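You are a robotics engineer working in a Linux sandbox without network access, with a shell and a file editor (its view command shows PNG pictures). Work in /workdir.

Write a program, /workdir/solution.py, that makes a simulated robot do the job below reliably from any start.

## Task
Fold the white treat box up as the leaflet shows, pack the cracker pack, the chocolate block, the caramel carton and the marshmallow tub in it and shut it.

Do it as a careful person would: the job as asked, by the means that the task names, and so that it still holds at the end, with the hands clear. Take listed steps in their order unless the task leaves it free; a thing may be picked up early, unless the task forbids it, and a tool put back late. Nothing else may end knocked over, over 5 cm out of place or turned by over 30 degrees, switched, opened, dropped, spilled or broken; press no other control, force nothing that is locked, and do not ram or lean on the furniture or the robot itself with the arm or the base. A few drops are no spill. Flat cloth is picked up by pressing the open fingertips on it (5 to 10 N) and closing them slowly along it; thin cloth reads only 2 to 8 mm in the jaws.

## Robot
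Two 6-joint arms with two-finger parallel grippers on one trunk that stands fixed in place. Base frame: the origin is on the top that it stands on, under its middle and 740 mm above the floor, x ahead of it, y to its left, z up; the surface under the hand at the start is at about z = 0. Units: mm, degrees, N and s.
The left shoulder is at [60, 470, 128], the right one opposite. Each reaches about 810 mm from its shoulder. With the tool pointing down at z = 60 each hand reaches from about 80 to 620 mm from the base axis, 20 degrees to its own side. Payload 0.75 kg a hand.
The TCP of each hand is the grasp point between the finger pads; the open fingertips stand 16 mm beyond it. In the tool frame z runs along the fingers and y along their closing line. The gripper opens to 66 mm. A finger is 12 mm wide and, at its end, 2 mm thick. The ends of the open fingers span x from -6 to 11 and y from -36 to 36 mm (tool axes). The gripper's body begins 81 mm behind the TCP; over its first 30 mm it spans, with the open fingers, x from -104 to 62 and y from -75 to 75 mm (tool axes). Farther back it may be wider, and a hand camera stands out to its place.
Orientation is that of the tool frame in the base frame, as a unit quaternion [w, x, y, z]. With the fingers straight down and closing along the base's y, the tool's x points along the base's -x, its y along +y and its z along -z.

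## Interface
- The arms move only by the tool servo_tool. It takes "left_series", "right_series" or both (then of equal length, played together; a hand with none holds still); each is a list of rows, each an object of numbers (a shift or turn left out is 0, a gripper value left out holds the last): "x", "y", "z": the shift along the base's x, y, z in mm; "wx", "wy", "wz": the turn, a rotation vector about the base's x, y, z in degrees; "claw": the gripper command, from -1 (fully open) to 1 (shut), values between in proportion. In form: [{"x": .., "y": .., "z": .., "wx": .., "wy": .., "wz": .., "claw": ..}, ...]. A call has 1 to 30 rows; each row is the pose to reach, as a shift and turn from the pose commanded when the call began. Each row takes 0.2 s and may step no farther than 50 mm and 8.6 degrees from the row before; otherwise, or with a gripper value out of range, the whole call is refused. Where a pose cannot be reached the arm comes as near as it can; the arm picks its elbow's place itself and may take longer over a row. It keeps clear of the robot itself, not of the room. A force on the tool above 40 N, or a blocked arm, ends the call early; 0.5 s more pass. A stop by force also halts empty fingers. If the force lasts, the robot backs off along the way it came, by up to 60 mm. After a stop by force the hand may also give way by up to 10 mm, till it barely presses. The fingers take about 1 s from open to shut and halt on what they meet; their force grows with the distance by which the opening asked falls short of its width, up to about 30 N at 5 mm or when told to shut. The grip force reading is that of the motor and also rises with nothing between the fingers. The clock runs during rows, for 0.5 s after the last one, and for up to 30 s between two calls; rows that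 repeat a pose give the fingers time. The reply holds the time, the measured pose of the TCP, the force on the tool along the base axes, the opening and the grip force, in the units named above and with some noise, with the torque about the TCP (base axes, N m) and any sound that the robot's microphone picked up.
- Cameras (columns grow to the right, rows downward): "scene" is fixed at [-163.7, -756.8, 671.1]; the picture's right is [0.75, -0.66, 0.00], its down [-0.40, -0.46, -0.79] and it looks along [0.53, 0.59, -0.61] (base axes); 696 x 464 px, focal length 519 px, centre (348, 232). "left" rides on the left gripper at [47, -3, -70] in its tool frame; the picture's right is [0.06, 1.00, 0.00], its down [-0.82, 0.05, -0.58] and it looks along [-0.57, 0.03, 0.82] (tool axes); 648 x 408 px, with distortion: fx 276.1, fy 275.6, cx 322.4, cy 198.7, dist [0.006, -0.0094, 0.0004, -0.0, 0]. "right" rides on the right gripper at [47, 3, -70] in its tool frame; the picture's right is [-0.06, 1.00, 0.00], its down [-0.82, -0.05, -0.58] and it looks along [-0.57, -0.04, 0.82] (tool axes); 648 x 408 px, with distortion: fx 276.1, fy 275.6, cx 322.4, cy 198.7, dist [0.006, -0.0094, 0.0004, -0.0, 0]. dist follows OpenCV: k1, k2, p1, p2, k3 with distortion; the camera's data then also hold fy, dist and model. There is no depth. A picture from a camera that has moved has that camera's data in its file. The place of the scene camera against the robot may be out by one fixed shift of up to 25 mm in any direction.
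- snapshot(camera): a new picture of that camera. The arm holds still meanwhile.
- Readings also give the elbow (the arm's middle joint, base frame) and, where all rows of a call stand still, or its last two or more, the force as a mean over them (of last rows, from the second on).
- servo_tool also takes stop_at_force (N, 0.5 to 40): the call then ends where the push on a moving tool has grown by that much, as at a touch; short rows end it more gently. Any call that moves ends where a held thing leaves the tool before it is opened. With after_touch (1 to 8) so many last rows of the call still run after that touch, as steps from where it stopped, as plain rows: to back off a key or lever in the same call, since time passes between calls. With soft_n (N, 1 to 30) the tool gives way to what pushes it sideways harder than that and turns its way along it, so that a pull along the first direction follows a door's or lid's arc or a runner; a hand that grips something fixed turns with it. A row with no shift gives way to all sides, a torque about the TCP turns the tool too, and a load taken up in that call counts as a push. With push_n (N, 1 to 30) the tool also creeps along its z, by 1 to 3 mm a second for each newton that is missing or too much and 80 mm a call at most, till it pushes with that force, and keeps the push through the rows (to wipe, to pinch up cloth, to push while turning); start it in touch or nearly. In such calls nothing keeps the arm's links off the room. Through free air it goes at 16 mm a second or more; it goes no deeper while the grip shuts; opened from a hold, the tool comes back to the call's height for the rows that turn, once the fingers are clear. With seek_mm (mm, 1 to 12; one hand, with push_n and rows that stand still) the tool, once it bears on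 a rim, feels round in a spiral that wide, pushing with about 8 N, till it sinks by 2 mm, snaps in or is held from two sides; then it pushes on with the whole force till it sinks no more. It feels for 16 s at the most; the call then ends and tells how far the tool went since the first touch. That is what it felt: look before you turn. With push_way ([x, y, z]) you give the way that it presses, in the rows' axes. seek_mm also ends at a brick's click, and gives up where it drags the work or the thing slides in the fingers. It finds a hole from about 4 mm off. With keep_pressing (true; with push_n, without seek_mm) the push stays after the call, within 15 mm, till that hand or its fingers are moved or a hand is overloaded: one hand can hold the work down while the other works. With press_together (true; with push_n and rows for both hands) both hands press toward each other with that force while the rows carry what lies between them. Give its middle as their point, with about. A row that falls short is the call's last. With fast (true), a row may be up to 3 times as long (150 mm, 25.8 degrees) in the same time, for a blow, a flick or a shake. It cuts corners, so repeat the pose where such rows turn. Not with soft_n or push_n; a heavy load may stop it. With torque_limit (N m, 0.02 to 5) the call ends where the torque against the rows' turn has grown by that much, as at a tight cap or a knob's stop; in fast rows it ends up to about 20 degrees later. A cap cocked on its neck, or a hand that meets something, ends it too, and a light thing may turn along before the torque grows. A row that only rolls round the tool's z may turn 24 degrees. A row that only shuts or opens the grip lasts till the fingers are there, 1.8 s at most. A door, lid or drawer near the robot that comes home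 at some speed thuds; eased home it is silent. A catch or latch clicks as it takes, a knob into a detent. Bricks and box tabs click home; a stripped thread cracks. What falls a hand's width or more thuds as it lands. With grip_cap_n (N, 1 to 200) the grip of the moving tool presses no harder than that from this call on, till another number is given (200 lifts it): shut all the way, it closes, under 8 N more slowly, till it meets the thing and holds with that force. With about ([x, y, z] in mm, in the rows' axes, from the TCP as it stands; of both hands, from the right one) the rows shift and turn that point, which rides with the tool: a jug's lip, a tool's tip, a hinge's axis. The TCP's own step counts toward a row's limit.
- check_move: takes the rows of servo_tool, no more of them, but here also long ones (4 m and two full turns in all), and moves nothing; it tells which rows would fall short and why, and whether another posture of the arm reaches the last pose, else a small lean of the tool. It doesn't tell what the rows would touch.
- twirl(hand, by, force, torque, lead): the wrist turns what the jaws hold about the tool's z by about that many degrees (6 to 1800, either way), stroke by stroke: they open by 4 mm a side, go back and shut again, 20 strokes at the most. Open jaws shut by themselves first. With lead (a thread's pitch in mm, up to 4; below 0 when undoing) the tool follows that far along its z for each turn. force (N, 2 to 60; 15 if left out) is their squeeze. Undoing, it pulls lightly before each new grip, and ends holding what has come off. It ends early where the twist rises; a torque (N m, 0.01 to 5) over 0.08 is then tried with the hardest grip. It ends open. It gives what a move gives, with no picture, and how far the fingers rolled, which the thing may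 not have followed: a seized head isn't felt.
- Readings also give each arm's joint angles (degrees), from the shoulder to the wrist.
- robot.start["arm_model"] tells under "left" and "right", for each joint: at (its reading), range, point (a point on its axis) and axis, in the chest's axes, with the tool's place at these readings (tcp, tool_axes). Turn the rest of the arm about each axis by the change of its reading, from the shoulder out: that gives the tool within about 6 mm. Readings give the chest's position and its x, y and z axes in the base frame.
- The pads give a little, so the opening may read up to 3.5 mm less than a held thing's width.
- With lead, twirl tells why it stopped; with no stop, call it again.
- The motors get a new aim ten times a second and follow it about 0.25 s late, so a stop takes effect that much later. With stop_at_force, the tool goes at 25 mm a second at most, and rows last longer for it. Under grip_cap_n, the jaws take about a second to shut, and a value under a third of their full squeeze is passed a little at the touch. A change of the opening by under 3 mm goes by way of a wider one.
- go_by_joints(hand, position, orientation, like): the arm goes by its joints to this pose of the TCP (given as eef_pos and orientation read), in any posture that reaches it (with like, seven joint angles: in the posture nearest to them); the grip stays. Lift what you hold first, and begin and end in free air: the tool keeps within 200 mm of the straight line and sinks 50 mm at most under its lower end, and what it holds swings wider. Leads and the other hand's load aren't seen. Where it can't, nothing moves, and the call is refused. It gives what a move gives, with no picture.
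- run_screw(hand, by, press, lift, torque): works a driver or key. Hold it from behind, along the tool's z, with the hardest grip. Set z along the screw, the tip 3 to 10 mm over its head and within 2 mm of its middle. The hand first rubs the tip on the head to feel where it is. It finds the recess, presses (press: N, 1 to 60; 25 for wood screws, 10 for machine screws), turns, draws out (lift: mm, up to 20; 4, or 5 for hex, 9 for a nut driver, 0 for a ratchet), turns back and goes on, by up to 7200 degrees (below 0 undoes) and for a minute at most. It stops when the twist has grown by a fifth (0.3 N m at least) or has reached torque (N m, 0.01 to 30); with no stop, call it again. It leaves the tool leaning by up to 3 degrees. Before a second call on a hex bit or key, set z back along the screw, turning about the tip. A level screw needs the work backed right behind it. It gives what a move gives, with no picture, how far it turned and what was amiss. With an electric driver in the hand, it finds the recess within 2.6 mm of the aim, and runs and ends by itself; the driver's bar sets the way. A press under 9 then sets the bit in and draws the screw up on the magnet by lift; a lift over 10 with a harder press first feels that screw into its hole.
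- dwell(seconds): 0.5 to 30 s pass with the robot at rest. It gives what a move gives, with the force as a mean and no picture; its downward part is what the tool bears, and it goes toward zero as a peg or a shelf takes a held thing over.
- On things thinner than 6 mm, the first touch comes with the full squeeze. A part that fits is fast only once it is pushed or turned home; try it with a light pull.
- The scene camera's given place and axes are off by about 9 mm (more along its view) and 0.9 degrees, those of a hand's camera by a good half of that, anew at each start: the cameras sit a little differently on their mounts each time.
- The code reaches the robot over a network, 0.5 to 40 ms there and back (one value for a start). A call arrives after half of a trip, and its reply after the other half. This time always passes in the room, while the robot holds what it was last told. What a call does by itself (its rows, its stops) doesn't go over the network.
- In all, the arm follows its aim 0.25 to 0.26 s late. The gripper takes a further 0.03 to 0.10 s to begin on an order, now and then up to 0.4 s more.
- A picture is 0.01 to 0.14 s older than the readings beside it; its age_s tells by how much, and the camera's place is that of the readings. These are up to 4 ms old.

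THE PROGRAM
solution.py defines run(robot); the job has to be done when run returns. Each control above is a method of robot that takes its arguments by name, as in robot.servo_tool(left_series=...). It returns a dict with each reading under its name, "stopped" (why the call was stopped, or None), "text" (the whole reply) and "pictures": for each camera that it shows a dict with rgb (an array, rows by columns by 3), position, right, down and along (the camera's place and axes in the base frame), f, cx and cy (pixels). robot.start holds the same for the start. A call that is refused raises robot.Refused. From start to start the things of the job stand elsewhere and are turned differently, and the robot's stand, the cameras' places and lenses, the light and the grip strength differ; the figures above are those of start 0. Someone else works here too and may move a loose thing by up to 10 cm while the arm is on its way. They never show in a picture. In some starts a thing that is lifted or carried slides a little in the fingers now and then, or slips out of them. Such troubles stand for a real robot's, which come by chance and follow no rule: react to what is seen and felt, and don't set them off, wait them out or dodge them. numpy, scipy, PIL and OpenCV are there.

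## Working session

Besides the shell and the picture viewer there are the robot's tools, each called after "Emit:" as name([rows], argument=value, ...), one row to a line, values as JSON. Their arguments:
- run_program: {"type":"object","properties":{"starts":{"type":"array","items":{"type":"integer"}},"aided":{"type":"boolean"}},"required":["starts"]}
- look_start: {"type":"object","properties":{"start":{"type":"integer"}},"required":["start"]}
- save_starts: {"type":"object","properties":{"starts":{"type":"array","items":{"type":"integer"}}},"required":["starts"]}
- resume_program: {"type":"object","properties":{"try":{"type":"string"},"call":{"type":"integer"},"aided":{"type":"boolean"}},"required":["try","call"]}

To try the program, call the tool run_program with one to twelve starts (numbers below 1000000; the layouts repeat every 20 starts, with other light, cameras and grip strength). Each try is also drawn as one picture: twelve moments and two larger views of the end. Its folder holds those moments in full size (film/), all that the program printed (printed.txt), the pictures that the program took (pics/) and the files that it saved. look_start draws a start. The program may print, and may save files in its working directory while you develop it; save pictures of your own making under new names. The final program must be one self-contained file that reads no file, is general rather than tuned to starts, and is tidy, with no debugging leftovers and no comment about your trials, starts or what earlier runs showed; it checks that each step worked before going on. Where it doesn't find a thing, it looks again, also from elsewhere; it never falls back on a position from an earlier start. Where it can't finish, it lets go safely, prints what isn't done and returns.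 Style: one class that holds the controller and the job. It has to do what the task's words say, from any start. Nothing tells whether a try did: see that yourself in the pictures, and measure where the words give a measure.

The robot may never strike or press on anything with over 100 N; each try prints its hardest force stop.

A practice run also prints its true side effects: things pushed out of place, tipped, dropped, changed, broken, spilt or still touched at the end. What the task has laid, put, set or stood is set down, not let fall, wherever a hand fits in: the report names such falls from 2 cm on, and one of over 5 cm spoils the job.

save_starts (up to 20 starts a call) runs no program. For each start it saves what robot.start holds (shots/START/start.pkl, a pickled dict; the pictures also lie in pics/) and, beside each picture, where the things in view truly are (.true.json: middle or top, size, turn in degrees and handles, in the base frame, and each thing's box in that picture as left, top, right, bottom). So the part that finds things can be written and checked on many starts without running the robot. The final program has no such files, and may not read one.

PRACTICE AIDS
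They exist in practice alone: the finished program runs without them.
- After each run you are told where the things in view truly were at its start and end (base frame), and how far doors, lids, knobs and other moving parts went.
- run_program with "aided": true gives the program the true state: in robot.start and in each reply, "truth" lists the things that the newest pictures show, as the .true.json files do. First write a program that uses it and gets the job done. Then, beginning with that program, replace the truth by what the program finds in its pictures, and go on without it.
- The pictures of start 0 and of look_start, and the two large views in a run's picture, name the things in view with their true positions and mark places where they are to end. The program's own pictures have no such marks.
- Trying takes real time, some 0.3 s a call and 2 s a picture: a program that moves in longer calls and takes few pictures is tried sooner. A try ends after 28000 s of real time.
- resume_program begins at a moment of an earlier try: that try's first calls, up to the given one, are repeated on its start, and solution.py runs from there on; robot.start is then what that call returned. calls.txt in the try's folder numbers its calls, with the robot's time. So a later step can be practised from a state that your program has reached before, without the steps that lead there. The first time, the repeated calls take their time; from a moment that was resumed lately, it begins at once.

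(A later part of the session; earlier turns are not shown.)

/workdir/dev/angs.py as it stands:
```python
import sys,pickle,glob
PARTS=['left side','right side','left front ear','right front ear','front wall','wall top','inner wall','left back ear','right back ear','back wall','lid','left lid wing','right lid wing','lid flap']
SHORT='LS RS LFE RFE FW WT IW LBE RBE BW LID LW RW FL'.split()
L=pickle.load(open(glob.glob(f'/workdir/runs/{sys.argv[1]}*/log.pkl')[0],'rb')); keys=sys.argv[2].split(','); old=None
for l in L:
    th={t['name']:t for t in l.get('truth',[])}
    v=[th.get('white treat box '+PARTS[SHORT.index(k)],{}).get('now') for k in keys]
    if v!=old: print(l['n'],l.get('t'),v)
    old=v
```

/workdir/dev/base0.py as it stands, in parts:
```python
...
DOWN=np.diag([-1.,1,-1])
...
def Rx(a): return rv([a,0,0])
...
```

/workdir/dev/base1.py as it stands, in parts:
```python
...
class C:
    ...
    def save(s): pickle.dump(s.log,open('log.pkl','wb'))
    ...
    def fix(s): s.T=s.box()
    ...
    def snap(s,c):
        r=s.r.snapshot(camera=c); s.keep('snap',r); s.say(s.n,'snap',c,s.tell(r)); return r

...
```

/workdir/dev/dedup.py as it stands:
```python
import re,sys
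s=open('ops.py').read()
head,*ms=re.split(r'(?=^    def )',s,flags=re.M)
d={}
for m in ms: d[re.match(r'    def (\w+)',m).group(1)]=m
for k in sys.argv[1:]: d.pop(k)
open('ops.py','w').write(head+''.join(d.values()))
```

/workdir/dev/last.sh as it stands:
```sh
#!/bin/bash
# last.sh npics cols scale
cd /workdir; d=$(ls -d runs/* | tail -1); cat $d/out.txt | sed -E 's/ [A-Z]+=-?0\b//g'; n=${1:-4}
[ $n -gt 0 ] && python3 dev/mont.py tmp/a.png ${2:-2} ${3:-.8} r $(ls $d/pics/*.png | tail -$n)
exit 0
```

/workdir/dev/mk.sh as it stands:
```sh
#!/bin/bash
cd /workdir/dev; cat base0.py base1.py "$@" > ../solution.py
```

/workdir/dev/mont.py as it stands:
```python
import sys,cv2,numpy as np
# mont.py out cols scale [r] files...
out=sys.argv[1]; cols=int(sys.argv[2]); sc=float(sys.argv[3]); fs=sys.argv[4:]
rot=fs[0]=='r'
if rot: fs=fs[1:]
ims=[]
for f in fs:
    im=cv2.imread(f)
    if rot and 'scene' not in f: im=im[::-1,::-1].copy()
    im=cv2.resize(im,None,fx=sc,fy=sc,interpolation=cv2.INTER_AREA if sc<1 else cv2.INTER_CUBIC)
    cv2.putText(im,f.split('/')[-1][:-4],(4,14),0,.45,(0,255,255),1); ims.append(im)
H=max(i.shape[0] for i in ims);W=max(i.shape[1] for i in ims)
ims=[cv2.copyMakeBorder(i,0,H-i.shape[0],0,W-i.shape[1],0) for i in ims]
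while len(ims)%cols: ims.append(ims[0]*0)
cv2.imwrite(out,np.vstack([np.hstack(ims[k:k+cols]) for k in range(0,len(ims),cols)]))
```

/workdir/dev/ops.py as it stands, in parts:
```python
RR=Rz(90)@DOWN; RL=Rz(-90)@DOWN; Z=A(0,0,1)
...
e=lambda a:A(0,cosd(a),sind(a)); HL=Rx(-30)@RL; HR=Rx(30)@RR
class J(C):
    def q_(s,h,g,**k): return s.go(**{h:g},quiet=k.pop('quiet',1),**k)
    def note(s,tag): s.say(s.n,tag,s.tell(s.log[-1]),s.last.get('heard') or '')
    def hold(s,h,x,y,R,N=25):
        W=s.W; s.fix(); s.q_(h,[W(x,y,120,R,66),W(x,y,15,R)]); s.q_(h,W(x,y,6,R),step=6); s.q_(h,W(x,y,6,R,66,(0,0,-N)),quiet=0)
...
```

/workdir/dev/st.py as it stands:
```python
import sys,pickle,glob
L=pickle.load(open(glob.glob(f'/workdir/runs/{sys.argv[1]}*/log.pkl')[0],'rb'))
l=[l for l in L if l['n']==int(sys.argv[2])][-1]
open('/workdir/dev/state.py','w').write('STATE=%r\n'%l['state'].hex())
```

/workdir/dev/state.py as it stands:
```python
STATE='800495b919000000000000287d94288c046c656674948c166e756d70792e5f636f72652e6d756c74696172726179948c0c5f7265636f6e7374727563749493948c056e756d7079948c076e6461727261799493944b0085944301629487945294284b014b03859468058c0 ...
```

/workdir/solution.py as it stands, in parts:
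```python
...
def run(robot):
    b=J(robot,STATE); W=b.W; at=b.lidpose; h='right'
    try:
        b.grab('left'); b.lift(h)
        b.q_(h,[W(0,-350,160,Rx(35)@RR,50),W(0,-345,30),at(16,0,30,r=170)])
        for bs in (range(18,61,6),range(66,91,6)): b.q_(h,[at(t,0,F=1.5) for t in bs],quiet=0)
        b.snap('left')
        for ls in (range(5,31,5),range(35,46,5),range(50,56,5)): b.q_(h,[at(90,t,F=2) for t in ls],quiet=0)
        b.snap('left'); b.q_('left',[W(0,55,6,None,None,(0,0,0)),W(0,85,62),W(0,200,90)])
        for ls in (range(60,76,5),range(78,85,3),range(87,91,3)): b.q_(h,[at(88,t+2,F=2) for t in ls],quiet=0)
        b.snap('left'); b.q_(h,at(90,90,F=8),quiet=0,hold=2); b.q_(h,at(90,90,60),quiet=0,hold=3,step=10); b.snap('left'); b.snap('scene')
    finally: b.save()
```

```bash
cd /workdir/dev; ./last.sh 5 3 .6
```

```text
317 L [-1.3 47.9 17.4] off [-1.1 -5.8 11.4] F[ 1 -3 22] w66.0 g0 | box [278, 118, 5] -179 t2 LS=89 RS=89 FW=89 WT=86 IW=93 RBE=90 LW=93 RW=94 FL=94  
320 R [ 0.5 -266.3 161.7] off [ 3.1 -4.1 -0.7] F[ -5 -14 -4] w2.0 g25 | box [278, 120, 4] -178 t2 WT=92 IW=87 LID=27 FL=75  
322 rest box [278, 120, 3] -178 t1 LBE=90 LID=5 FL=85 
324 R [ -3.4 -206.4 178.1] off [-1.3 -0.2 -1.6] F[-3 -4 -4] w49.4 g0 | box [278, 121, 2] -178 t0 BW=-2  
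325 R [ -3.8 -102.6 208. ] off [-2.4 0.2 -1.3] F[-3 -7 -3] w49.4 g0 | box [278, 121, 2] -178 t0   
326 snap left box [278, 121, 2] -178 t0 
327 R [ -3.9 -21.5 190. ] off [-3. 0.9 0.4] F[ -7 -15 -5] w49.4 g0 | box [278, 121, 2] -178 t0 WT=94 IW=85  
328 R [ -2.1 11.7 163.6] off [-1.4 0.4 -1.3] F[ -4 -11 -4] w49.4 g0 | box [278, 121, 2] -178 t0   
329 R [ -2.1 30.1 142.6] off [-1.6 0.4 -1.3] F[ -7 -16 -5] w49.4 g0 | box [278, 121, 2] -178 t0   
330 snap left box [278, 121, 2] -178 t0 
332 R [ 1.5 44.7 93.1] off [ 0.5 -1.1 -0.9] F[-2 -5 1] w49.4 g0 | box [276, 127, 2] -179 t0   
333 R [ 0.9 49.1 66. ] off [-0. -1.8 -3.4] F[-4 -9 0] w49.4 g0 | box [276, 127, 2] -179 t0   
334 R [ 1.6 51.5 47.8] off [ 0.7 -0.7 -4.9] F[3 9 3] w49.4 g0 | box [276, 127, 2] -179 t0   
335 snap left box [276, 127, 2] -179 t0 
336 R [-0.3 48.4 32.7] off [ -1.2 -5.5 -20.1] F[-3 -8 0] w49.4 g0 | box [276, 127, 2] -179 t0   
337 R [ 1.6 52.8 104.2] off [ 0.6 -1. -8.6] F[ 0 2 -2] w49.4 g0 | box [276, 127, 2] -179 t0   
338 snap left box [276, 127, 2] -179 t0 
339 snap scene box [276, 127, 2] -179 t0 
```

View /workdir/tmp/a.png

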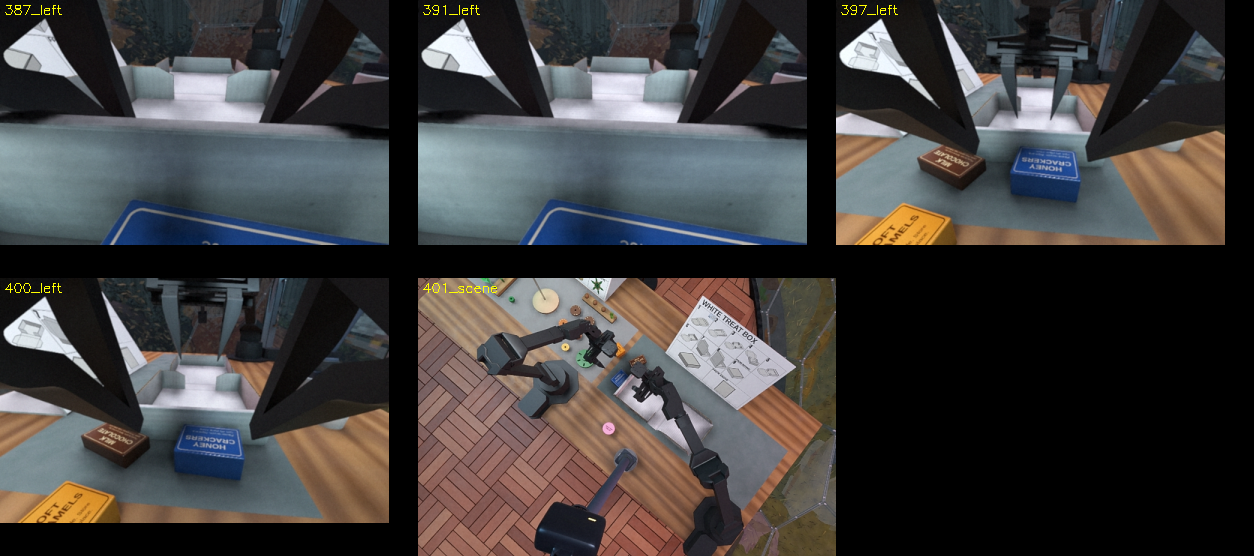

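```bash
cd /workdir/dev; cat >> ops.py <<'E'
    def lift(s,h):
        W=s.W; s.fix()
        def at(b,w,o=24,T=0): return W(*(A(86.5,-96.6,1.5)+Rx(-b)@A(0,-120,o)),Rx(-.38*b)@RR,w,Rx(-b)@A(0,-T,T))
        s.q_(h,[at(0,40,90),at(0,40)],step=20); s.q_(h,at(0,0),hold=2)
        s.q_(h,[at(b,0,T=3) for b in range(5,56,5)],quiet=0); s.snap('left'); s.q_(h,[at(b,0) for b in range(50,24,-5)]); s.q_(h,[at(25,40),at(25,40,80)]); s.note('rest')
    def lidpose(s,b,l,o=0,r=160,F=0,a=35):
        T=A(0,-96.6,1.5)+Rx(-b)@A(0,-47.8,0)+Rx(-b-l)@A(0,-r,-3.5-o)
        return s.W(*(T-e(a)*w_(l)/2),Rx(a)@DOWN,w_(l),Rx(-b-l)@Z*F)
E
python3 dedup.py grab; cat > e9.py <<'E'
w_=lambda l:np.interp(l,[0,30],[50,4])
def run(robot):
    b=J(robot,STATE); W=b.W; at=b.lidpose; h='right'
    try:
        b.hold('left',0,35,Rx(-15)@RL,12); b.lift(h)
        b.q_(h,[W(40,-200,190,DOWN,50),W(0,-360,170,Rx(35)@DOWN,50),at(25,0,25,r=200),at(25,0,25,r=170)])
        for bs in (range(28,61,6),range(66,91,6)): b.q_(h,[at(t,0,r=np.interp(t,[50,85],[170,120]),F=1.5) for t in bs],quiet=0)
        b.snap('left')
        for ls in (range(5,31,5),range(35,46,5),range(50,56,5)): b.q_(h,[at(90,t,r=np.interp(t,[0,50],[120,150]),F=2) for t in ls],quiet=0)
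        b.snap('left')
    finally: b.save()
E
sed -i "s/range(35,46,5),range(50,56,5)/range(35,36,5)/" e9.py; ./mk.sh state.py ops.py e9.py; python3 dry.py 10 036 314
```

```text
Traceback (most recent call last):
  File "/workdir/dev/dry.py", line 29, in <module>
    S.run(R(int(sys.argv[1]))); print('dry ok')
    ~~~~~^^^^^^^^^^^^^^^^^^^^^
  File "/workdir/solution.py", line 262, in run
    b.hold('left',0,35,Rx(-15)@RL,12); b.lift(h)
                                       ~~~~~~^^^
  File "/workdir/solution.py", line 254, in lift
    s.q_(h,[at(b,0,T=3) for b in range(5,56,5)],quiet=0); s.snap('left'); s.q_(h,[at(b,0) for b in range(50,24,-5)]); s.q_(h,[at(25,40),at(25,40,80)]); s.note('rest')
    ~~~~^^^^^^^^^^^^^^^^^^^^^^^^^^^^^^^^^^^^^^^^^^^^^^^^
  File "/workdir/solution.py", line 173, in q_
    def q_(s,h,g,**k): return s.go(**{h:g},quiet=k.pop('quiet',1),**k)
                              ~~~~^^^^^^^^^^^^^^^^^^^^^^^^^^^^^^^^^^^^
  File "/workdir/solution.py", line 130, in go
    if q is None or (q<LO+3).any() or (q>HI-3).any(): raise Exception(('unreachable',h,p,q))
                                                      ^^^^^^^^^^^^^^^^^^^^^^^^^^^^^^^^^^^^^^
Exception: ('unreachable', 'right', array([366.33282268, -37.33136834, 108.85223581]), None)
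```

Emit:
resume_program(try="036_start10", call=314, aided=true)

```text
start 10: the program crashed; ended at 599 s after 5 calls; force stops 0; side effects: treat box is still touched; treat box left dust is still touched; picture: runs/038_start10/film.png
truly, at the start (base frame, mm): white treat box middle [231.0, -58.0, 2.0], turned 179.0 degrees; cracker pack middle [262.0, 212.0, 15.0], turned -36.0 degrees; white treat box inside top [231.0, -59.0, 3.0], turned 179.0 degrees; chocolate block middle [365.0, 211.0, 10.0], turned -32.0 degrees; caramel carton middle [356.0, 350.0, 15.0], turned -102.0 degrees; marshmallow tub middle [55.0, 145.0, 18.0], turned 95.0 degrees; white treat box lid flap middle [228.0, -405.0, 2.0], turned to 0.0 degrees (shut 90.0, open 0.0); white treat box left lid wing middle [335.0, -298.0, 2.0], turned to 0.0 degrees (shut 90.0, open 0.0); coconut collar middle [350.0, 440.0, 15.0], turned -90.0 degrees; top shoot middle [460.0, 477.0, 29.0], turned -90.0 degrees; large trunk ring middle [375.0, 545.0, 8.0], turned -90.0 degrees; white treat box lid middle [229.0, -294.0, 2.0], turned to 0.0 degrees (shut 90.0, open 0.0); small coconut middle [460.0, 529.0, 21.0], turned -90.0 degrees; medium trunk ring middle [290.0, 545.0, 8.0], turned -90.0 degrees; palm crown middle [230.0, 440.0, 13.0], turned -90.0 degrees; small coconut middle [460.0, 581.0, 21.0], turned -90.0 degrees
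truly, at the end (base frame, mm): white treat box middle [277.0, 117.0, 2.0], turned -179.0 degrees; cracker pack middle [259.0, 252.0, 15.0], turned -6.0 degrees; white treat box inside top [277.0, 115.0, 3.0], turned -179.0 degrees; chocolate block middle [374.0, 243.0, 10.0], turned -23.0 degrees; caramel carton middle [356.0, 350.0, 15.0], turned -102.0 degrees; marshmallow tub middle [55.0, 145.0, 18.0], turned 95.0 degrees; white treat box left lid wing middle [368.0, -121.0, 20.0], turned to 89.2 degrees (shut 90.0, open 0.0); white treat box inner wall middle [276.0, 206.0, 27.0], turned to 96.0 degrees (shut 90.0, open 0.0); white treat box wall top middle [276.0, 210.0, 50.0], turned to 83.1 degrees (shut 90.0, open 0.0); white treat box left front ear middle [338.0, 211.0, 26.0], turned to 89.6 degrees (shut 90.0, open 0.0); white treat box lid middle [281.0, -120.0, 2.0], turned to 0.0 degrees (shut 90.0, open 0.0); white treat box right side middle [185.0, 115.0, 26.0], turned to 89.3 degrees (shut 90.0, open 0.0); white treat box left side middle [369.0, 118.0, 26.0], turned to 88.8 degrees (shut 90.0, open 0.0); white treat box left back ear middle [344.0, 25.0, 26.0], turned to 90.3 degrees (shut 90.0, open 0.0); white treat box back wall middle [279.0, -4.0, 2.0], turned to 0.0 degrees (shut 90.0, open 0.0); white treat box lid flap middle [282.0, -210.0, 21.0], turned to 93.6 degrees (shut 90.0, open 0.0)
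truly, parts that move: white treat box lid flap turns from 90 (shut) to 0 (open) degrees: 0 at the start, 0 to 93.6 on the way, 93.6 at the end; white treat box left lid wing turns from 90 (shut) to 0 (open) degrees: 0 at the start, 0 to 92.7 on the way, 89.2 at the end; white treat box lid turns from 90 (shut) to 0 (open) degrees: 0 at the start, 0 to 0 on the way, 0 at the end; white treat box wall top turns from 90 (shut) to 0 (open) degrees: 83.1 at the start, 83.1 to 83.1 on the way, 83.1 at the end; white treat box right lid wing turns from 90 (shut) to 0 (open) degrees: 94 at the start, 94 to 94 on the way, 94 at the end; white treat box inner wall turns from 90 (shut) to 0 (open) degrees: 96 at the start, 96 to 96 on the way, 96 at the end; white treat box right side turns from 90 (shut) to 0 (open) degrees: 89.3 at the start, 89.3 to 89.3 on the way, 89.3 at the end; white treat box left side turns from 90 (shut) to 0 (open) degrees: 88.8 at the start, 88.8 to 88.8 on the way, 88.8 at the end
Traceback (most recent call last):
  File "solution.py", line 262, in run
    b.hold('left',0,35,Rx(-15)@RL,12); b.lift(h)
                                       ~~~~~~^^^
  File "solution.py", line 254, in lift
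    s.q_(h,[at(b,0,T=3) for b in range(5,56,5)],quiet=0); s.snap('left'); s.q_(h,[at(b,0) for b in range(50,24,-5)]); s.q_(h,[at(25,40),at(25,40,80)]); s.note('rest')
    ~~~~^^^^^^^^^^^^^^^^^^^^^^^^^^^^^^^^^^^^^^^^^^^^^^^^
  File "solution.py", line 173, in q_
    def q_(s,h,g,**k): return s.go(**{h:g},quiet=k.pop('quiet',1),**k)
                              ~~~~^^^^^^^^^^^^^^^^^^^^^^^^^^^^^^^^^^^^
  File "solution.py", line 130, in go
    if q is None or (q<LO+3).any() or (q>HI-3).any(): raise Exception(('unreachable',h,p,q))
                                                      ^^^^^^^^^^^^^^^^^^^^^^^^^^^^^^^^^^^^^^
Exception: ('unreachable', 'right', array([366.39289787, -37.22970919, 108.85223581]), None)
```

```bash
cd /workdir/dev; ./last.sh 3 3 .6
```

```text
317 L [-2.3 37.8 5.6] off [-2.3 2.8 -0.4] F[ 2 -3 6] w66.0 g0 | box [277, 117, 2] -179 t0 LS=89 RS=89 WT=83 IW=96 LBE=90 RBE=90 LW=93 RW=94 FL=94  
```

```bash
cd /workdir/dev; sed -i 's/A(86.5,-96.6,1.5)/A(-86.5,-96.6,1.5)/' ops.py; sed -i 's/W(40,-200,190/W(-60,-200,190/' e9.py; ./mk.sh state.py ops.py e9.py; python3 dry.py 10 036 314 2>&1 | tail -3
```

```text
dry ok
```

Emit:
resume_program(try="036_start10", call=314, aided=true)

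```text
start 10: the program ran to its end; ended at 618 s after 16 calls; force stops 0; side effects: treat box is still touched; picture: runs/039_start10/film.png
truly, at the start (base frame, mm): white treat box middle [231.0, -58.0, 2.0], turned 179.0 degrees; cracker pack middle [262.0, 212.0, 15.0], turned -36.0 degrees; white treat box inside top [231.0, -59.0, 3.0], turned 179.0 degrees; chocolate block middle [365.0, 211.0, 10.0], turned -32.0 degrees; caramel carton middle [356.0, 350.0, 15.0], turned -102.0 degrees; marshmallow tub middle [55.0, 145.0, 18.0], turned 95.0 degrees; white treat box lid flap middle [228.0, -405.0, 2.0], turned to 0.0 degrees (shut 90.0, open 0.0); white treat box left lid wing middle [335.0, -298.0, 2.0], turned to 0.0 degrees (shut 90.0, open 0.0); coconut collar middle [350.0, 440.0, 15.0], turned -90.0 degrees; top shoot middle [460.0, 477.0, 29.0], turned -90.0 degrees; large trunk ring middle [375.0, 545.0, 8.0], turned -90.0 degrees; white treat box lid middle [229.0, -294.0, 2.0], turned to 0.0 degrees (shut 90.0, open 0.0); small coconut middle [460.0, 529.0, 21.0], turned -90.0 degrees; medium trunk ring middle [290.0, 545.0, 8.0], turned -90.0 degrees; palm crown middle [230.0, 440.0, 13.0], turned -90.0 degrees; small coconut middle [460.0, 581.0, 21.0], turned -90.0 degrees
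truly, at the end (base frame, mm): white treat box middle [278.0, 117.0, 2.0], turned -179.0 degrees; cracker pack middle [259.0, 252.0, 15.0], turned -6.0 degrees; white treat box inside top [278.0, 115.0, 3.0], turned -179.0 degrees; chocolate block middle [374.0, 243.0, 10.0], turned -23.0 degrees; caramel carton middle [356.0, 350.0, 15.0], turned -102.0 degrees; marshmallow tub middle [55.0, 145.0, 18.0], turned 95.0 degrees; white treat box inner wall middle [276.0, 206.0, 27.0], turned to 96.0 degrees (shut 90.0, open 0.0); white treat box front wall middle [276.0, 214.0, 26.0], turned to 89.4 degrees (shut 90.0, open 0.0); white treat box wall top middle [276.0, 210.0, 50.0], turned to 83.1 degrees (shut 90.0, open 0.0); white treat box right side middle [186.0, 115.0, 26.0], turned to 89.2 degrees (shut 90.0, open 0.0); white treat box left side middle [370.0, 119.0, 26.0], turned to 88.8 degrees (shut 90.0, open 0.0); white treat box right back ear middle [215.0, 22.0, 26.0], turned to 90.2 degrees (shut 90.0, open 0.0); white treat box left back ear middle [345.0, 25.0, 26.0], turned to 90.3 degrees (shut 90.0, open 0.0); white treat box back wall middle [281.0, -3.0, 7.0], turned to 14.0 degrees (shut 90.0, open 0.0); white treat box lid middle [283.0, -116.0, 34.0], turned to -0.8 degrees (shut 90.0, open 0.0); white treat box left lid wing middle [370.0, -112.0, 53.0], turned to 92.7 degrees (shut 90.0, open 0.0)
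truly, parts that move: white treat box lid flap turns from 90 (shut) to 0 (open) degrees: 0 at the start, 0 to 114.2 on the way, 93.7 at the end; white treat box left lid wing turns from 90 (shut) to 0 (open) degrees: 0 at the start, 0 to 92.7 on the way, 92.7 at the end; white treat box lid turns from 90 (shut) to 0 (open) degrees: 0 at the start, -1.9 to 7.4 on the way, -0.8 at the end; white treat box wall top turns from 90 (shut) to 0 (open) degrees: 83.1 at the start, 83.1 to 83.1 on the way, 83.1 at the end; white treat box right lid wing turns from 90 (shut) to 0 (open) degrees: 94 at the start, 89.4 to 94 on the way, 89.4 at the end; white treat box inner wall turns from 90 (shut) to 0 (open) degrees: 96 at the start, 96 to 96 on the way, 96 at the end; white treat box right side turns from 90 (shut) to 0 (open) degrees: 89.3 at the start, 89.2 to 89.3 on the way, 89.2 at the end; white treat box left side turns from 90 (shut) to 0 (open) degrees: 88.8 at the start, 88.8 to 88.8 on the way, 88.8 at the end
```

```bash
cd /workdir/dev; ./last.sh 3 3 .6
```

```text
317 L [-2.9 38.2 5.6] off [-2.9 3.2 -0.4] F[0 0 6] w66.0 g0 | box [277, 117, 2] -179 t0 LS=89 RS=89 WT=83 IW=96 LBE=90 RBE=90 LW=93 RW=94 FL=94  
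320 R [ -87.7 -147.1 116. ] off [ 0.7 -2.2 2.5] F[ -3 -15 -5] w2.0 g25 | box [278, 116, 5] -179 t2 BW=49 RW=90  
321 snap left box [278, 116, 5] -179 t2 FW=89
323 rest box [278, 117, 2] -179 t0 BW=11 
325 R [ -3.8 -229.6 159.4] off [-1.7 -0.3 -0.9] F[-7 -5 -3] w49.9 g0 | box [278, 117, 2] -179 t0   
326 R [ -4. -120.5 155.9] off [-2.7 -0. 0.9] F[-6 -9 -3] w49.9 g0 | box [278, 117, 2] -179 t0 BW=14  
327 snap left box [278, 117, 2] -179 t0 
328 R [ -3.3 -32. 170.4] off [-2.6 0.2 1. ] F[ -6 -11 -4] w3.6 g0 | box [278, 117, 2] -179 t0   
329 R [ -0.2 -21.3 166.7] off [ 0.3 -0.9 1. ] F[ -3 -12 0] w3.6 g0 | box [278, 117, 2] -179 t0   
330 snap left box [278, 117, 2] -179 t0 
```

```bash
cd /workdir/dev; sed -i 's/return s.W(\*(T-e(a)\*w_(l)\/2),Rx(a)@DOWN,w_(l),/w=np.interp(b+l,[20,60,90,120],[4,50,50,4]); return s.W(*(T-e(a)*w\/2),Rx(a)@DOWN,w,/' ops.py; python3 st.py 039 323; cat > e9.py <<'E'
def run(robot):
    b=J(robot,STATE); W=b.W; at=b.lidpose; h='right'
    try:
        b.q_(h,[W(-60,-200,150,DOWN,4),W(0,-360,130,Rx(35)@DOWN,4),W(0,-360,15),W(0,-315,15)])
        for bs in (range(10,61,6),range(66,91,6)): b.q_(h,[at(t,0,r=np.interp(t,[50,85],[170,120]),F=1.5) for t in bs],quiet=0)
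        b.snap('left')
        b.q_(h,[at(90,t,r=np.interp(t,[0,50],[120,150]),F=2) for t in range(5,36,5)],quiet=0)
        b.snap('left'); b.q_('left',[W(0,35,6,None,None,(0,0,0)),W(0,45,62),W(0,200,90,HL)]); b.note('free')
        for ls in (range(40,56,5),range(60,76,5),range(78,85,3),range(87,91,3)): b.q_(h,[at(88,t+2,F=2) for t in ls],quiet=0)
        b.snap('left'); b.q_(h,at(90,90,F=8),quiet=0,hold=2); b.q_(h,at(90,90,60),quiet=0,hold=3,step=10); b.snap('left'); b.snap('scene')
    finally: b.save()
E
./mk.sh state.py ops.py e9.py; python3 dry.py 10 039 323 2>&1 | tail -3
```

```text
dry ok
```

Emit:
resume_program(try="039_start10", call=323, aided=true)

```text
start 10: the program ran to its end; ended at 631 s after 16 calls; force stops 0; side effects: treat box lid is still touched; picture: runs/040_start10/film.png
truly, at the start (base frame, mm): white treat box middle [231.0, -58.0, 2.0], turned 179.0 degrees; cracker pack middle [262.0, 212.0, 15.0], turned -36.0 degrees; white treat box inside top [231.0, -59.0, 3.0], turned 179.0 degrees; chocolate block middle [365.0, 211.0, 10.0], turned -32.0 degrees; caramel carton middle [356.0, 350.0, 15.0], turned -102.0 degrees; marshmallow tub middle [55.0, 145.0, 18.0], turned 95.0 degrees; white treat box lid flap middle [228.0, -405.0, 2.0], turned to 0.0 degrees (shut 90.0, open 0.0); white treat box left lid wing middle [335.0, -298.0, 2.0], turned to 0.0 degrees (shut 90.0, open 0.0); coconut collar middle [350.0, 440.0, 15.0], turned -90.0 degrees; top shoot middle [460.0, 477.0, 29.0], turned -90.0 degrees; large trunk ring middle [375.0, 545.0, 8.0], turned -90.0 degrees; white treat box lid middle [229.0, -294.0, 2.0], turned to 0.0 degrees (shut 90.0, open 0.0); small coconut middle [460.0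, 529.0, 21.0], turned -90.0 degrees; medium trunk ring middle [290.0, 545.0, 8.0], turned -90.0 degrees; palm crown middle [230.0, 440.0, 13.0], turned -90.0 degrees; small coconut middle [460.0, 581.0, 21.0], turned -90.0 degrees
truly, at the end (base frame, mm): white treat box middle [285.0, 213.0, 2.0], turned 172.0 degrees; cracker pack middle [264.0, 342.0, 15.0], turned -8.0 degrees; white treat box inside top [284.0, 212.0, 3.0], turned 172.0 degrees; chocolate block middle [396.0, 317.0, 10.0], turned -8.0 degrees; caramel carton middle [358.0, 368.0, 15.0], turned -90.0 degrees; marshmallow tub middle [55.0, 145.0, 18.0], turned 95.0 degrees; white treat box lid middle [280.0, 182.0, 106.0], turned to 59.6 degrees (shut 90.0, open 0.0); white treat box wall top middle [298.0, 306.0, 50.0], turned to 83.1 degrees (shut 90.0, open 0.0); white treat box lid flap middle [293.0, 268.0, 151.0], turned to 77.5 degrees (shut 90.0, open 0.0); white treat box front wall middle [299.0, 309.0, 26.0], turned to 89.4 degrees (shut 90.0, open 0.0); white treat box inner wall middle [298.0, 302.0, 27.0], turned to 96.0 degrees (shut 90.0, open 0.0); white treat box left lid wing middle [367.0, 184.0, 94.0], turned to 92.7 degrees (shut 90.0, open 0.0); white treat box right lid wing middle [196.0, 209.0, 93.0], turned to 89.4 degrees (shut 90.0, open 0.0); white treat box back wall middle [270.0, 115.0, 25.0], turned to 81.8 degrees (shut 90.0, open 0.0); white treat box right back ear middle [207.0, 131.0, 26.0], turned to 90.9 degrees (shut 90.0, open 0.0); white treat box left back ear middle [335.0, 112.0, 26.0], turned to 91.0 degrees (shut 90.0, open 0.0)
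truly, parts that move: white treat box lid flap turns from 90 (shut) to 0 (open) degrees: 0 at the start, 0 to 93.6 on the way, 77.5 at the end; white treat box left lid wing turns from 90 (shut) to 0 (open) degrees: 0 at the start, 0 to 92.7 on the way, 92.7 at the end; white treat box lid turns from 90 (shut) to 0 (open) degrees: 0 at the start, -2.3 to 77 on the way, 59.6 at the end; white treat box wall top turns from 90 (shut) to 0 (open) degrees: 83.1 at the start, 83.1 to 83.1 on the way, 83.1 at the end; white treat box right lid wing turns from 90 (shut) to 0 (open) degrees: 94 at the start, 89.4 to 94 on the way, 89.4 at the end; white treat box inner wall turns from 90 (shut) to 0 (open) degrees: 96 at the start, 96 to 96 on the way, 96 at the end; white treat box right side turns from 90 (shut) to 0 (open) degrees: 89.3 at the start, 89.2 to 89.3 on the way, 89.2 at the end; white treat box left side turns from 90 (shut) to 0 (open) degrees: 88.8 at the start, 88.8 to 88.8 on the way, 88.8 at the end
```

```bash
cd /workdir/dev; ./last.sh 5 3 .6
```

```text
325 R [ -1.4 -231.3 161.3] off [ 1.8 -1.5 0.3] F[-3 -6 -1] w47.7 g0 | box [279, 118, 2] -178 t0 LS=89 RS=89 WT=83 IW=96 LBE=90 RBE=90 LID=13 LW=93 RW=89 FL=94  
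326 R [ -3.1 -122.7 153.6] off [-0.9 -1. -1.4] F[-2 -4 -1] w49.6 g0 | box [279, 118, 2] -178 t0 BW=80  
327 snap left box [279, 118, 2] -178 t0 FW=89
328 R [ -1.4 -39.4 164.7] off [ 9.9 -12.1 -1. ] F[-10 -27 -1] w1.4 g0 | box [288, 124, 2] -177 t0 BW=90 LID=26  
329 snap left box [288, 124, 2] -177 t0 
330 free box [284, 207, 2] 173 t0 BW=76 LID=15 FL=82 
331 R [ 2.1 -62.5 142.9] off [ 0.8 -0.2 0.1] F[3 6 3] w3.5 g0 | box [284, 208, 2] 172 t0 BW=90 LID=21  
332 R [ -0.9 -39.9 94.3] off [ 1.5 -0.5 1.4] F[ -9 -19 -1] w3.6 g0 | box [284, 209, 2] 172 t0 LID=52  
333 R [ -1.7 -34.1 71.3] off [1.5 0.2 2.9] F[-2 -5 2] w3.5 g0 | box [284, 209, 2] 172 t0 LID=72  
334 R [ -1.4 -32.8 65.5] off [ 1.9 2. 13.8] F[ -6 -18 6] w3.1 g0 | box [284, 211, 2] 172 t0 LID=77  
335 snap left box [284, 211, 2] 172 t0 
336 R [ -1.3 -32.6 65. ] off [ 2.5 1.9 13.3] F[ 2 4 17] w2.9 g0 | box [285, 212, 2] 172 t0   
337 R [ -2.1 -37.7 102.9] off [ 1.1 -1.8 -8.8] F[ 3 7 -2] w3.6 g0 | box [285, 213, 2] 172 t0 BW=82 LID=60 FL=78  
338 snap left box [285, 213, 2] 172 t0 
339 snap scene box [285, 213, 2] 172 t0 
```

View /workdir/tmp/a.png

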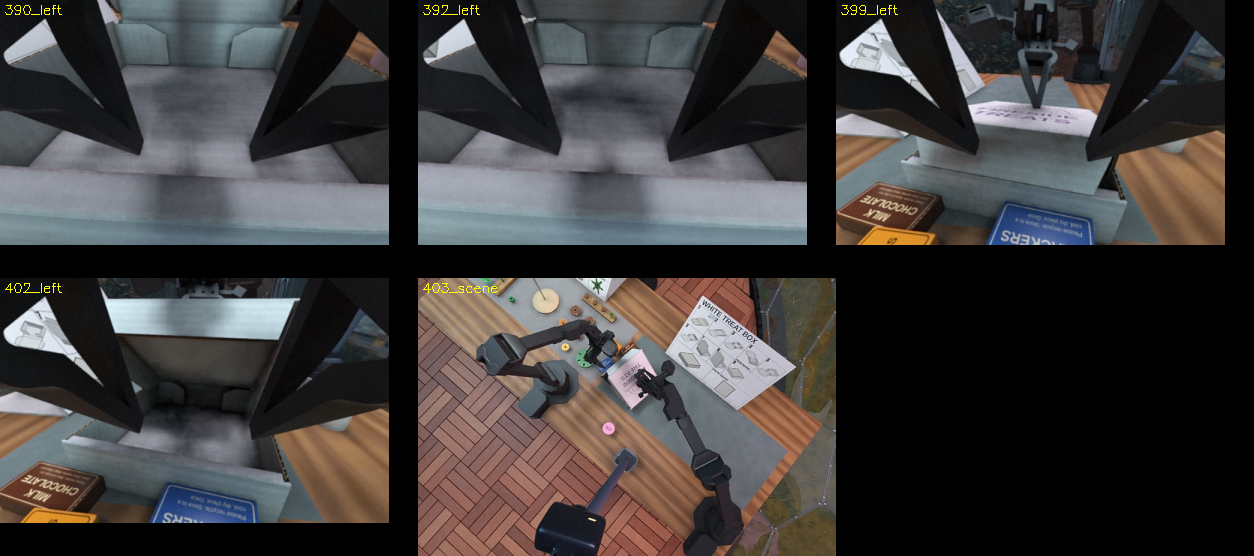

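```bash
cd /workdir/dev; python3 st.py 040 326; cat > e9.py <<'E'
def run(robot):
    b=J(robot,STATE); W=b.W; at=b.lidpose; h='right'
    try:
        b.q_(h,[at(90,t,r=120,F=2) for t in (5,10)],quiet=0); b.q_(h,[at(t,0,r=np.interp(t,[50,85],[175,120])) for t in range(85,39,-5)],quiet=0)
        b.q_('left',[W(0,35,6,None,None,(0,0,0)),W(0,40,75),W(0,120,75,HL),W(0,106,42)]); b.note('free'); b.fix()
        b.q_(h,[at(t,0,r=np.interp(t,[50,85],[175,165]),F=1.5) for t in range(45,91,5)],quiet=0)
        for ls in (range(5,36,5),range(40,56,5),range(60,76,5),range(78,85,3),range(87,91,3)): b.q_(h,[at(88,t+2,F=2) for t in ls],quiet=0)
        b.snap('left'); b.q_(h,at(90,90,F=8),quiet=0,hold=2); b.q_(h,at(90,90,60),quiet=0,hold=3,step=10); b.snap('left'); b.snap('scene')
    finally: b.save()
E
./mk.sh state.py ops.py e9.py; python3 dry.py 10 040 326 2>&1 | tail -3
```

```text
337 {'gap': 7}
338 {'gap': 5}
dry ok
```

Emit:
resume_program(try="040_start10", call=326, aided=true)

```text
start 10: the program ran to its end; ended at 637 s after 14 calls; force stops 1, the hardest at 40 N; side effects: treat box lid is still touched; picture: runs/041_start10/film.png
truly, at the start (base frame, mm): white treat box middle [231.0, -58.0, 2.0], turned 179.0 degrees; cracker pack middle [262.0, 212.0, 15.0], turned -36.0 degrees; white treat box inside top [231.0, -59.0, 3.0], turned 179.0 degrees; chocolate block middle [365.0, 211.0, 10.0], turned -32.0 degrees; caramel carton middle [356.0, 350.0, 15.0], turned -102.0 degrees; marshmallow tub middle [55.0, 145.0, 18.0], turned 95.0 degrees; white treat box lid flap middle [228.0, -405.0, 2.0], turned to 0.0 degrees (shut 90.0, open 0.0); white treat box left lid wing middle [335.0, -298.0, 2.0], turned to 0.0 degrees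 (shut 90.0, open 0.0); coconut collar middle [350.0, 440.0, 15.0], turned -90.0 degrees; top shoot middle [460.0, 477.0, 29.0], turned -90.0 degrees; large trunk ring middle [375.0, 545.0, 8.0], turned -90.0 degrees; white treat box lid middle [229.0, -294.0, 2.0], turned to 0.0 degrees (shut 90.0, open 0.0); small coconut middle [460.0, 529.0, 21.0], turned -90.0 degrees; medium trunk ring middle [290.0, 545.0, 8.0], turned -90.0 degrees; palm crown middle [230.0, 440.0, 13.0], turned -90.0 degrees; small coconut middle [460.0, 581.0, 21.0], turned -90.0 degrees
truly, at the end (base frame, mm): white treat box middle [284.0, 131.0, 2.0], turned -177.0 degrees; cracker pack middle [259.0, 257.0, 15.0], turned 0.0 degrees; chocolate block middle [378.0, 253.0, 10.0], turned -21.0 degrees; caramel carton middle [356.0, 350.0, 15.0], turned -102.0 degrees; marshmallow tub middle [55.0, 145.0, 18.0], turned 95.0 degrees; white treat box wall top middle [280.0, 224.0, 50.0], turned to 88.9 degrees (shut 90.0, open 0.0); white treat box front wall middle [280.0, 228.0, 26.0], turned to 89.4 degrees (shut 90.0, open 0.0); white treat box lid flap middle [281.0, 210.0, 101.0], turned to 93.7 degrees (shut 90.0, open 0.0); white treat box lid middle [285.0, 119.0, 85.0], turned to 67.6 degrees (shut 90.0, open 0.0); white treat box right lid wing middle [197.0, 125.0, 68.0], turned to 89.4 degrees (shut 90.0, open 0.0); white treat box left lid wing middle [370.0, 133.0, 68.0], turned to 92.6 degrees (shut 90.0, open 0.0); white treat box right side middle [192.0, 127.0, 26.0], turned to 89.1 degrees (shut 90.0, open 0.0); white treat box left side middle [376.0, 135.0, 26.0], turned to 89.1 degrees (shut 90.0, open 0.0); white treat box back wall middle [289.0, 34.0, 26.0],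 turned to 89.9 degrees (shut 90.0, open 0.0); white treat box right back ear middle [224.0, 35.0, 26.0], turned to 91.0 degrees (shut 90.0, open 0.0); white treat box left back ear middle [353.0, 41.0, 26.0], turned to 91.0 degrees (shut 90.0, open 0.0)
truly, parts that move: white treat box lid flap turns from 90 (shut) to 0 (open) degrees: 0 at the start, 0 to 96.7 on the way, 93.7 at the end; white treat box left lid wing turns from 90 (shut) to 0 (open) degrees: 0 at the start, 0 to 92.7 on the way, 92.6 at the end; white treat box lid turns from 90 (shut) to 0 (open) degrees: 0 at the start, -2.3 to 76.8 on the way, 67.6 at the end; white treat box inner wall turns from 90 (shut) to 0 (open) degrees: 96 at the start, 90.2 to 96 on the way, 90.3 at the end; white treat box front wall turns from 90 (shut) to 0 (open) degrees: 89.4 at the start, 89.4 to 90.5 on the way, 89.4 at the end; white treat box wall top turns from 90 (shut) to 0 (open) degrees: 83.1 at the start, 83.1 to 88.9 on the way, 88.9 at the end; white treat box right front ear turns from 90 (shut) to 0 (open) degrees: 89.6 at the start, 89.6 to 90.9 on the way, 89.6 at the end; white treat box right side turns from 90 (shut) to 0 (open) degrees: 89.2 at the start, 89.1 to 89.2 on the way, 89.1 at the end
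```

```bash
cd /workdir/dev; ./last.sh 3 3 .6
```

```text
327 R [ -1. -94.3 158.1] off [-1. -0.9 -0.1] F[ -6 -12 -3] w35.0 g0 | box [279, 118, 2] -178 t0 LS=89 RS=89 RFE=90 FW=89 WT=83 IW=96 LID=12 LW=93 RW=89 FL=94  
328 R [ 1. -279.9 134.6] off [1. 0.7 0.3] F[-1 0 -1] w27.4 g0 | box [279, 118, 2] -178 t0 LID=3  
329 free box [279, 118, 2] -178 t0  
330 R [ 1. -128. 199.8] off [-1.1 -1.6 -0.2] F[-4 -6 -2] w49.6 g0 | box [278, 124, 3] -179 t1 LID=9  
331 R [ 0.4 -19.8 180.4] off [ 0.5 -2.8 -0.8] F[ -5 -13 -3] w4.1 g0 | box [279, 124, 3] -178 t1 LID=30  
332 R [ 1. 20.7 140.9] off [ 0.9 -1.9 -1.8] F[-2 -4 0] w4.1 g0 | box [279, 125, 2] -178 t0 LID=52  
333 R [ 0.7 45.1 92.1] off [ 1.3 -2.2 -0.8] F[ -4 -12 0] w4.2 g0 | box [279, 125, 2] -178 t0 LID=74  
334 R [ 1.2 48.9 83.8] off [ 3.4 -0.5 15.5] F[ -7 -22 6] w4.2 g0 | box [281, 128, 2] -178 t0 LID=77  
335 R [ 1.2 49. 83.5] off [ 6.5 2.1 31.9] F[-2 -9 18] w4.1 g0 | box [284, 132, 2] -177 t0 WT=87 IW=92 FL=96  
336 snap left box [284, 132, 2] -177 t0 BW=91
337 R [ 1.1 49.3 83.7] off [ 6.6 0.9 32.1] F[ 6 16 4] w4.3 g1 | box [285, 132, 2] -177 t0 WT=89 IW=90  stopped in row 3 (right hand):  at 40 N (the readi
338 R [ -5.1 47.7 110.7] off [ 0.2 -1.7 -1. ] F[ -6 -12 -2] w4.2 g0 | box [284, 131, 2] -177 t0 LID=68 FL=94  
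339 snap left box [284, 131, 2] -177 t0 
340 snap scene box [284, 131, 2] -177 t0 
```

```bash
cd /workdir/dev; python3 st.py 041 333; cat > e9.py <<'E'
def run(robot):
    b=J(robot,STATE); W=b.W; at=b.lidpose; h='right'
    try:
        b.q_('left',W(0,150,60,HL))
        b.q_(h,[at(90,74,r=145,F=2)],step=4,quiet=0); b.snap('left'); b.fix()
        for ls in (range(78,85,3),range(87,91,3)): b.q_(h,[at(90,t,r=150,F=2) for t in ls],quiet=0)
        b.snap('left'); b.q_(h,at(90,90,r=155,F=8),quiet=0,hold=2); b.q_(h,at(90,90,20,r=155),quiet=0,hold=3,step=10); b.snap('left'); b.q_(h,at(90,90,60,r=155),quiet=0,hold=3,step=10); b.snap('left'); b.snap('scene')
    finally: b.save()
E
./mk.sh state.py ops.py e9.py; python3 dry.py 10 041 333 2>&1 | tail -3
```

```text
dry ok
```

Emit:
resume_program(try="041_start10", call=333, aided=true)

```text
start 10: the program ran to its end; ended at 641 s after 12 calls; force stops 0; side effects: treat box lid is still touched; picture: runs/042_start10/film.png
truly, at the start (base frame, mm): white treat box middle [231.0, -58.0, 2.0], turned 179.0 degrees; cracker pack middle [262.0, 212.0, 15.0], turned -36.0 degrees; white treat box inside top [231.0, -59.0, 3.0], turned 179.0 degrees; chocolate block middle [365.0, 211.0, 10.0], turned -32.0 degrees; caramel carton middle [356.0, 350.0, 15.0], turned -102.0 degrees; marshmallow tub middle [55.0, 145.0, 18.0], turned 95.0 degrees; white treat box lid flap middle [228.0, -405.0, 2.0], turned to 0.0 degrees (shut 90.0, open 0.0); white treat box left lid wing middle [335.0, -298.0, 2.0], turned to 0.0 degrees (shut 90.0, open 0.0); coconut collar middle [350.0, 440.0, 15.0], turned -90.0 degrees; top shoot middle [460.0, 477.0, 29.0], turned -90.0 degrees; large trunk ring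 middle [375.0, 545.0, 8.0], turned -90.0 degrees; white treat box lid middle [229.0, -294.0, 2.0], turned to 0.0 degrees (shut 90.0, open 0.0); small coconut middle [460.0, 529.0, 21.0], turned -90.0 degrees; medium trunk ring middle [290.0, 545.0, 8.0], turned -90.0 degrees; palm crown middle [230.0, 440.0, 13.0], turned -90.0 degrees; small coconut middle [460.0, 581.0, 21.0], turned -90.0 degrees
truly, at the end (base frame, mm): white treat box middle [282.0, 144.0, 2.0], turned -180.0 degrees; cracker pack middle [261.0, 268.0, 15.0], turned 0.0 degrees; chocolate block middle [381.0, 262.0, 10.0], turned -21.0 degrees; caramel carton middle [356.0, 350.0, 15.0], turned -102.0 degrees; marshmallow tub middle [55.0, 145.0, 18.0], turned 95.0 degrees; white treat box wall top middle [282.0, 237.0, 50.0], turned to 87.3 degrees (shut 90.0, open 0.0); white treat box lid flap middle [282.0, 219.0, 108.0], turned to 89.5 degrees (shut 90.0, open 0.0); white treat box lid middle [283.0, 127.0, 88.0], turned to 68.9 degrees (shut 90.0, open 0.0); white treat box front wall middle [282.0, 241.0, 26.0], turned to 89.4 degrees (shut 90.0, open 0.0); white treat box inner wall middle [282.0, 234.0, 26.0], turned to 91.8 degrees (shut 90.0, open 0.0); white treat box right lid wing middle [195.0, 138.0, 72.0], turned to 89.4 degrees (shut 90.0, open 0.0); white treat box left lid wing middle [369.0, 139.0, 72.0], turned to 92.6 degrees (shut 90.0, open 0.0); white treat box right side middle [191.0, 143.0, 26.0], turned to 89.2 degrees (shut 90.0, open 0.0); white treat box left side middle [374.0, 144.0, 26.0], turned to 89.0 degrees (shut 90.0, open 0.0); white treat box back wall middle [283.0, 46.0, 26.0], turned to 86.3 degrees (shut 90.0, open 0.0); white treat box right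 back ear middle [218.0, 51.0, 26.0], turned to 90.9 degrees (shut 90.0, open 0.0)
truly, parts that move: white treat box lid flap turns from 90 (shut) to 0 (open) degrees: 0 at the start, 0 to 93.9 on the way, 89.5 at the end; white treat box left lid wing turns from 90 (shut) to 0 (open) degrees: 0 at the start, 0 to 92.7 on the way, 92.6 at the end; white treat box lid turns from 90 (shut) to 0 (open) degrees: 0 at the start, -2.3 to 79 on the way, 68.9 at the end; white treat box inner wall turns from 90 (shut) to 0 (open) degrees: 96 at the start, 91.8 to 96 on the way, 91.8 at the end; white treat box front wall turns from 90 (shut) to 0 (open) degrees: 89.4 at the start, 89.4 to 89.4 on the way, 89.4 at the end; white treat box wall top turns from 90 (shut) to 0 (open) degrees: 83.1 at the start, 83.1 to 87.3 on the way, 87.3 at the end; white treat box right front ear turns from 90 (shut) to 0 (open) degrees: 89.6 at the start, 89.6 to 89.6 on the way, 89.6 at the end; white treat box right side turns from 90 (shut) to 0 (open) degrees: 89.2 at the start, 89.2 to 89.2 on the way, 89.2 at the end
```

```bash
cd /workdir/dev; ./last.sh 5 3 .6; python3 angs.py 042 BW,LID,FL,LW,RW
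```

```text
335 R [-1.2 41. 82.5] off [-1.7 0.6 -9. ] F[ 5 13 -1] w4.1 g0 | box [279, 124, 2] -178 t0 LS=89 RS=89 RFE=90 FW=89 WT=83 IW=96 LID=77 LW=93 RW=89 FL=94  
336 snap left box [279, 124, 2] -178 t0 
337 R [-0.9 41.5 82.1] off [ 3. 1.6 14.8] F[-1 -4 9] w3.8 g0 | box [282, 135, 2] -179 t0   
338 R [-0.9 41.1 82. ] off [ 4.3 5.8 30.3] F[ 4 8 19] w2.9 g0 | box [283, 141, 2] -179 t0   
339 snap left box [283, 141, 2] -179 t0 
340 R [-0.5 41.4 81.6] off [ 5.2 3.6 29.9] F[ -8 -24 19] w3.0 g0 | box [283, 143, 2] -179 t0 WT=87 IW=92  
341 R [-1.9 38.4 82.7] off [ 3.7 0.4 11.1] F[ -8 -19 0] w3.9 g0 | box [283, 143, 2] -180 t0 LID=79 FL=90  
342 snap left box [283, 143, 2] -180 t0 
343 R [ -3.7 36.4 113.7] off [ 1.8 -1.1 2.1] F[ -7 -18 -5] w4.2 g0 | box [282, 144, 2] -180 t0 LID=69  
344 snap left box [282, 144, 2] -180 t0 
345 snap scene box [282, 144, 2] -180 t0 BW=86
333 631.1 [None, 73.5, 93.6, 92.7, 89.4]
335 633.4 [None, 76.8, 93.6, 92.7, 89.4]
337 634.8 [None, 76.9, 93.6, 92.7, 89.4]
338 635.9 [None, 77.0, 93.6, 92.6, 89.4]
340 637.3 [None, 77.0, 93.9, 92.6, 89.4]
341 639.0 [None, 79.0, 89.5, 92.6, 89.4]
343 641.2 [None, 68.9, 89.5, 92.6, 89.4]
345 None [86.3, 68.9, 89.5, 92.6, 89.4]
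```

```bash
cd /workdir/dev; python3 st.py 041 332; cat > e9.py <<'E'
def run(robot):
    b=J(robot,STATE); W=b.W; at=b.lidpose; h='right'
    try:
        b.q_(h,[at(90,t,F=1) for t in (58,62)],quiet=0); b.fix()
        G=Rx(-40)@RL; b.q_('left',[W(0,115,42),W(0,115,60,G),W(0,89,60)],step=10,quiet=0)
        for ls in ((66,70,74),(76,78,80,82)): b.q_(h,[at(90,t,r=155,F=2) for t in ls],quiet=0)
        b.snap('left'); b.q_('left',W(0,150,70))
        b.q_(h,[at(90,t,r=155,F=2) for t in (84,87,90)],quiet=0)
        b.snap('left'); b.q_(h,at(90,90,r=155,F=8),quiet=0,hold=2); b.snap('scene'); b.q_(h,at(90,90,20,r=155),quiet=0,hold=3,step=10); b.snap('left'); b.q_(h,at(90,90,60,r=155),quiet=0,hold=3,step=10); b.snap('left'); b.snap('scene')
    finally: b.save()
E
./mk.sh state.py ops.py e9.py; python3 dry.py 10 041 332 2>&1 | tail -3
```

```text
335 {'gap': 9}
336 {'gap': 5}
dry ok
```

Emit:
resume_program(try="041_start10", call=332, aided=true)

```text
start 10: the program ran to its end; ended at 644 s after 15 calls; force stops 0; side effects: treat box lid is still touched; picture: runs/043_start10/film.png
truly, at the start (base frame, mm): white treat box middle [231.0, -58.0, 2.0], turned 179.0 degrees; cracker pack middle [262.0, 212.0, 15.0], turned -36.0 degrees; white treat box inside top [231.0, -59.0, 3.0], turned 179.0 degrees; chocolate block middle [365.0, 211.0, 10.0], turned -32.0 degrees; caramel carton middle [356.0, 350.0, 15.0], turned -102.0 degrees; marshmallow tub middle [55.0, 145.0, 18.0], turned 95.0 degrees; white treat box lid flap middle [228.0, -405.0, 2.0], turned to 0.0 degrees (shut 90.0, open 0.0); white treat box left lid wing middle [335.0, -298.0, 2.0], turned to 0.0 degrees (shut 90.0, open 0.0); coconut collar middle [350.0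, 440.0, 15.0], turned -90.0 degrees; top shoot middle [460.0, 477.0, 29.0], turned -90.0 degrees; large trunk ring middle [375.0, 545.0, 8.0], turned -90.0 degrees; white treat box lid middle [229.0, -294.0, 2.0], turned to 0.0 degrees (shut 90.0, open 0.0); small coconut middle [460.0, 529.0, 21.0], turned -90.0 degrees; medium trunk ring middle [290.0, 545.0, 8.0], turned -90.0 degrees; palm crown middle [230.0, 440.0, 13.0], turned -90.0 degrees; small coconut middle [460.0, 581.0, 21.0], turned -90.0 degrees
truly, at the end (base frame, mm): white treat box middle [279.0, 128.0, 2.0], turned -178.0 degrees; cracker pack middle [259.0, 255.0, 15.0], turned -2.0 degrees; chocolate block middle [376.0, 249.0, 10.0], turned -22.0 degrees; caramel carton middle [356.0, 350.0, 15.0], turned -102.0 degrees; marshmallow tub middle [55.0, 145.0, 18.0], turned 95.0 degrees; white treat box lid flap middle [277.0, 204.0, 96.0], turned to 93.3 degrees (shut 90.0, open 0.0); white treat box wall top middle [276.0, 221.0, 50.0], turned to 83.1 degrees (shut 90.0, open 0.0); white treat box lid middle [279.0, 113.0, 82.0], turned to 74.0 degrees (shut 90.0, open 0.0); white treat box front wall middle [276.0, 225.0, 26.0], turned to 89.4 degrees (shut 90.0, open 0.0); white treat box inner wall middle [276.0, 218.0, 27.0], turned to 96.0 degrees (shut 90.0, open 0.0); white treat box left lid wing middle [365.0, 125.0, 66.0], turned to 92.6 degrees (shut 90.0, open 0.0); white treat box right lid wing middle [192.0, 120.0, 66.0], turned to 89.4 degrees (shut 90.0, open 0.0); white treat box left side middle [370.0, 130.0, 26.0], turned to 89.4 degrees (shut 90.0, open 0.0); white treat box right side middle [187.0, 125.0, 26.0], turned to 89.4 degrees (shut 90.0, open 0.0); white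 treat box back wall middle [281.0, 29.0, 26.0], turned to 85.1 degrees (shut 90.0, open 0.0); palm crown middle [230.0, 440.0, 13.0], turned -90.0 degrees
truly, parts that move: white treat box lid flap turns from 90 (shut) to 0 (open) degrees: 0 at the start, 0 to 97.5 on the way, 93.3 at the end; white treat box left lid wing turns from 90 (shut) to 0 (open) degrees: 0 at the start, 0 to 92.7 on the way, 92.6 at the end; white treat box lid turns from 90 (shut) to 0 (open) degrees: 0 at the start, -2.3 to 91.7 on the way, 74 at the end; white treat box inner wall turns from 90 (shut) to 0 (open) degrees: 96 at the start, 96 to 96 on the way, 96 at the end; white treat box front wall turns from 90 (shut) to 0 (open) degrees: 89.4 at the start, 89.4 to 89.4 on the way, 89.4 at the end; white treat box wall top turns from 90 (shut) to 0 (open) degrees: 83.1 at the start, 83.1 to 83.1 on the way, 83.1 at the end; white treat box right front ear turns from 90 (shut) to 0 (open) degrees: 89.6 at the start, 89.6 to 89.6 on the way, 89.6 at the end; white treat box right side turns from 90 (shut) to 0 (open) degrees: 89.2 at the start, 89.2 to 89.4 on the way, 89.4 at the end
```

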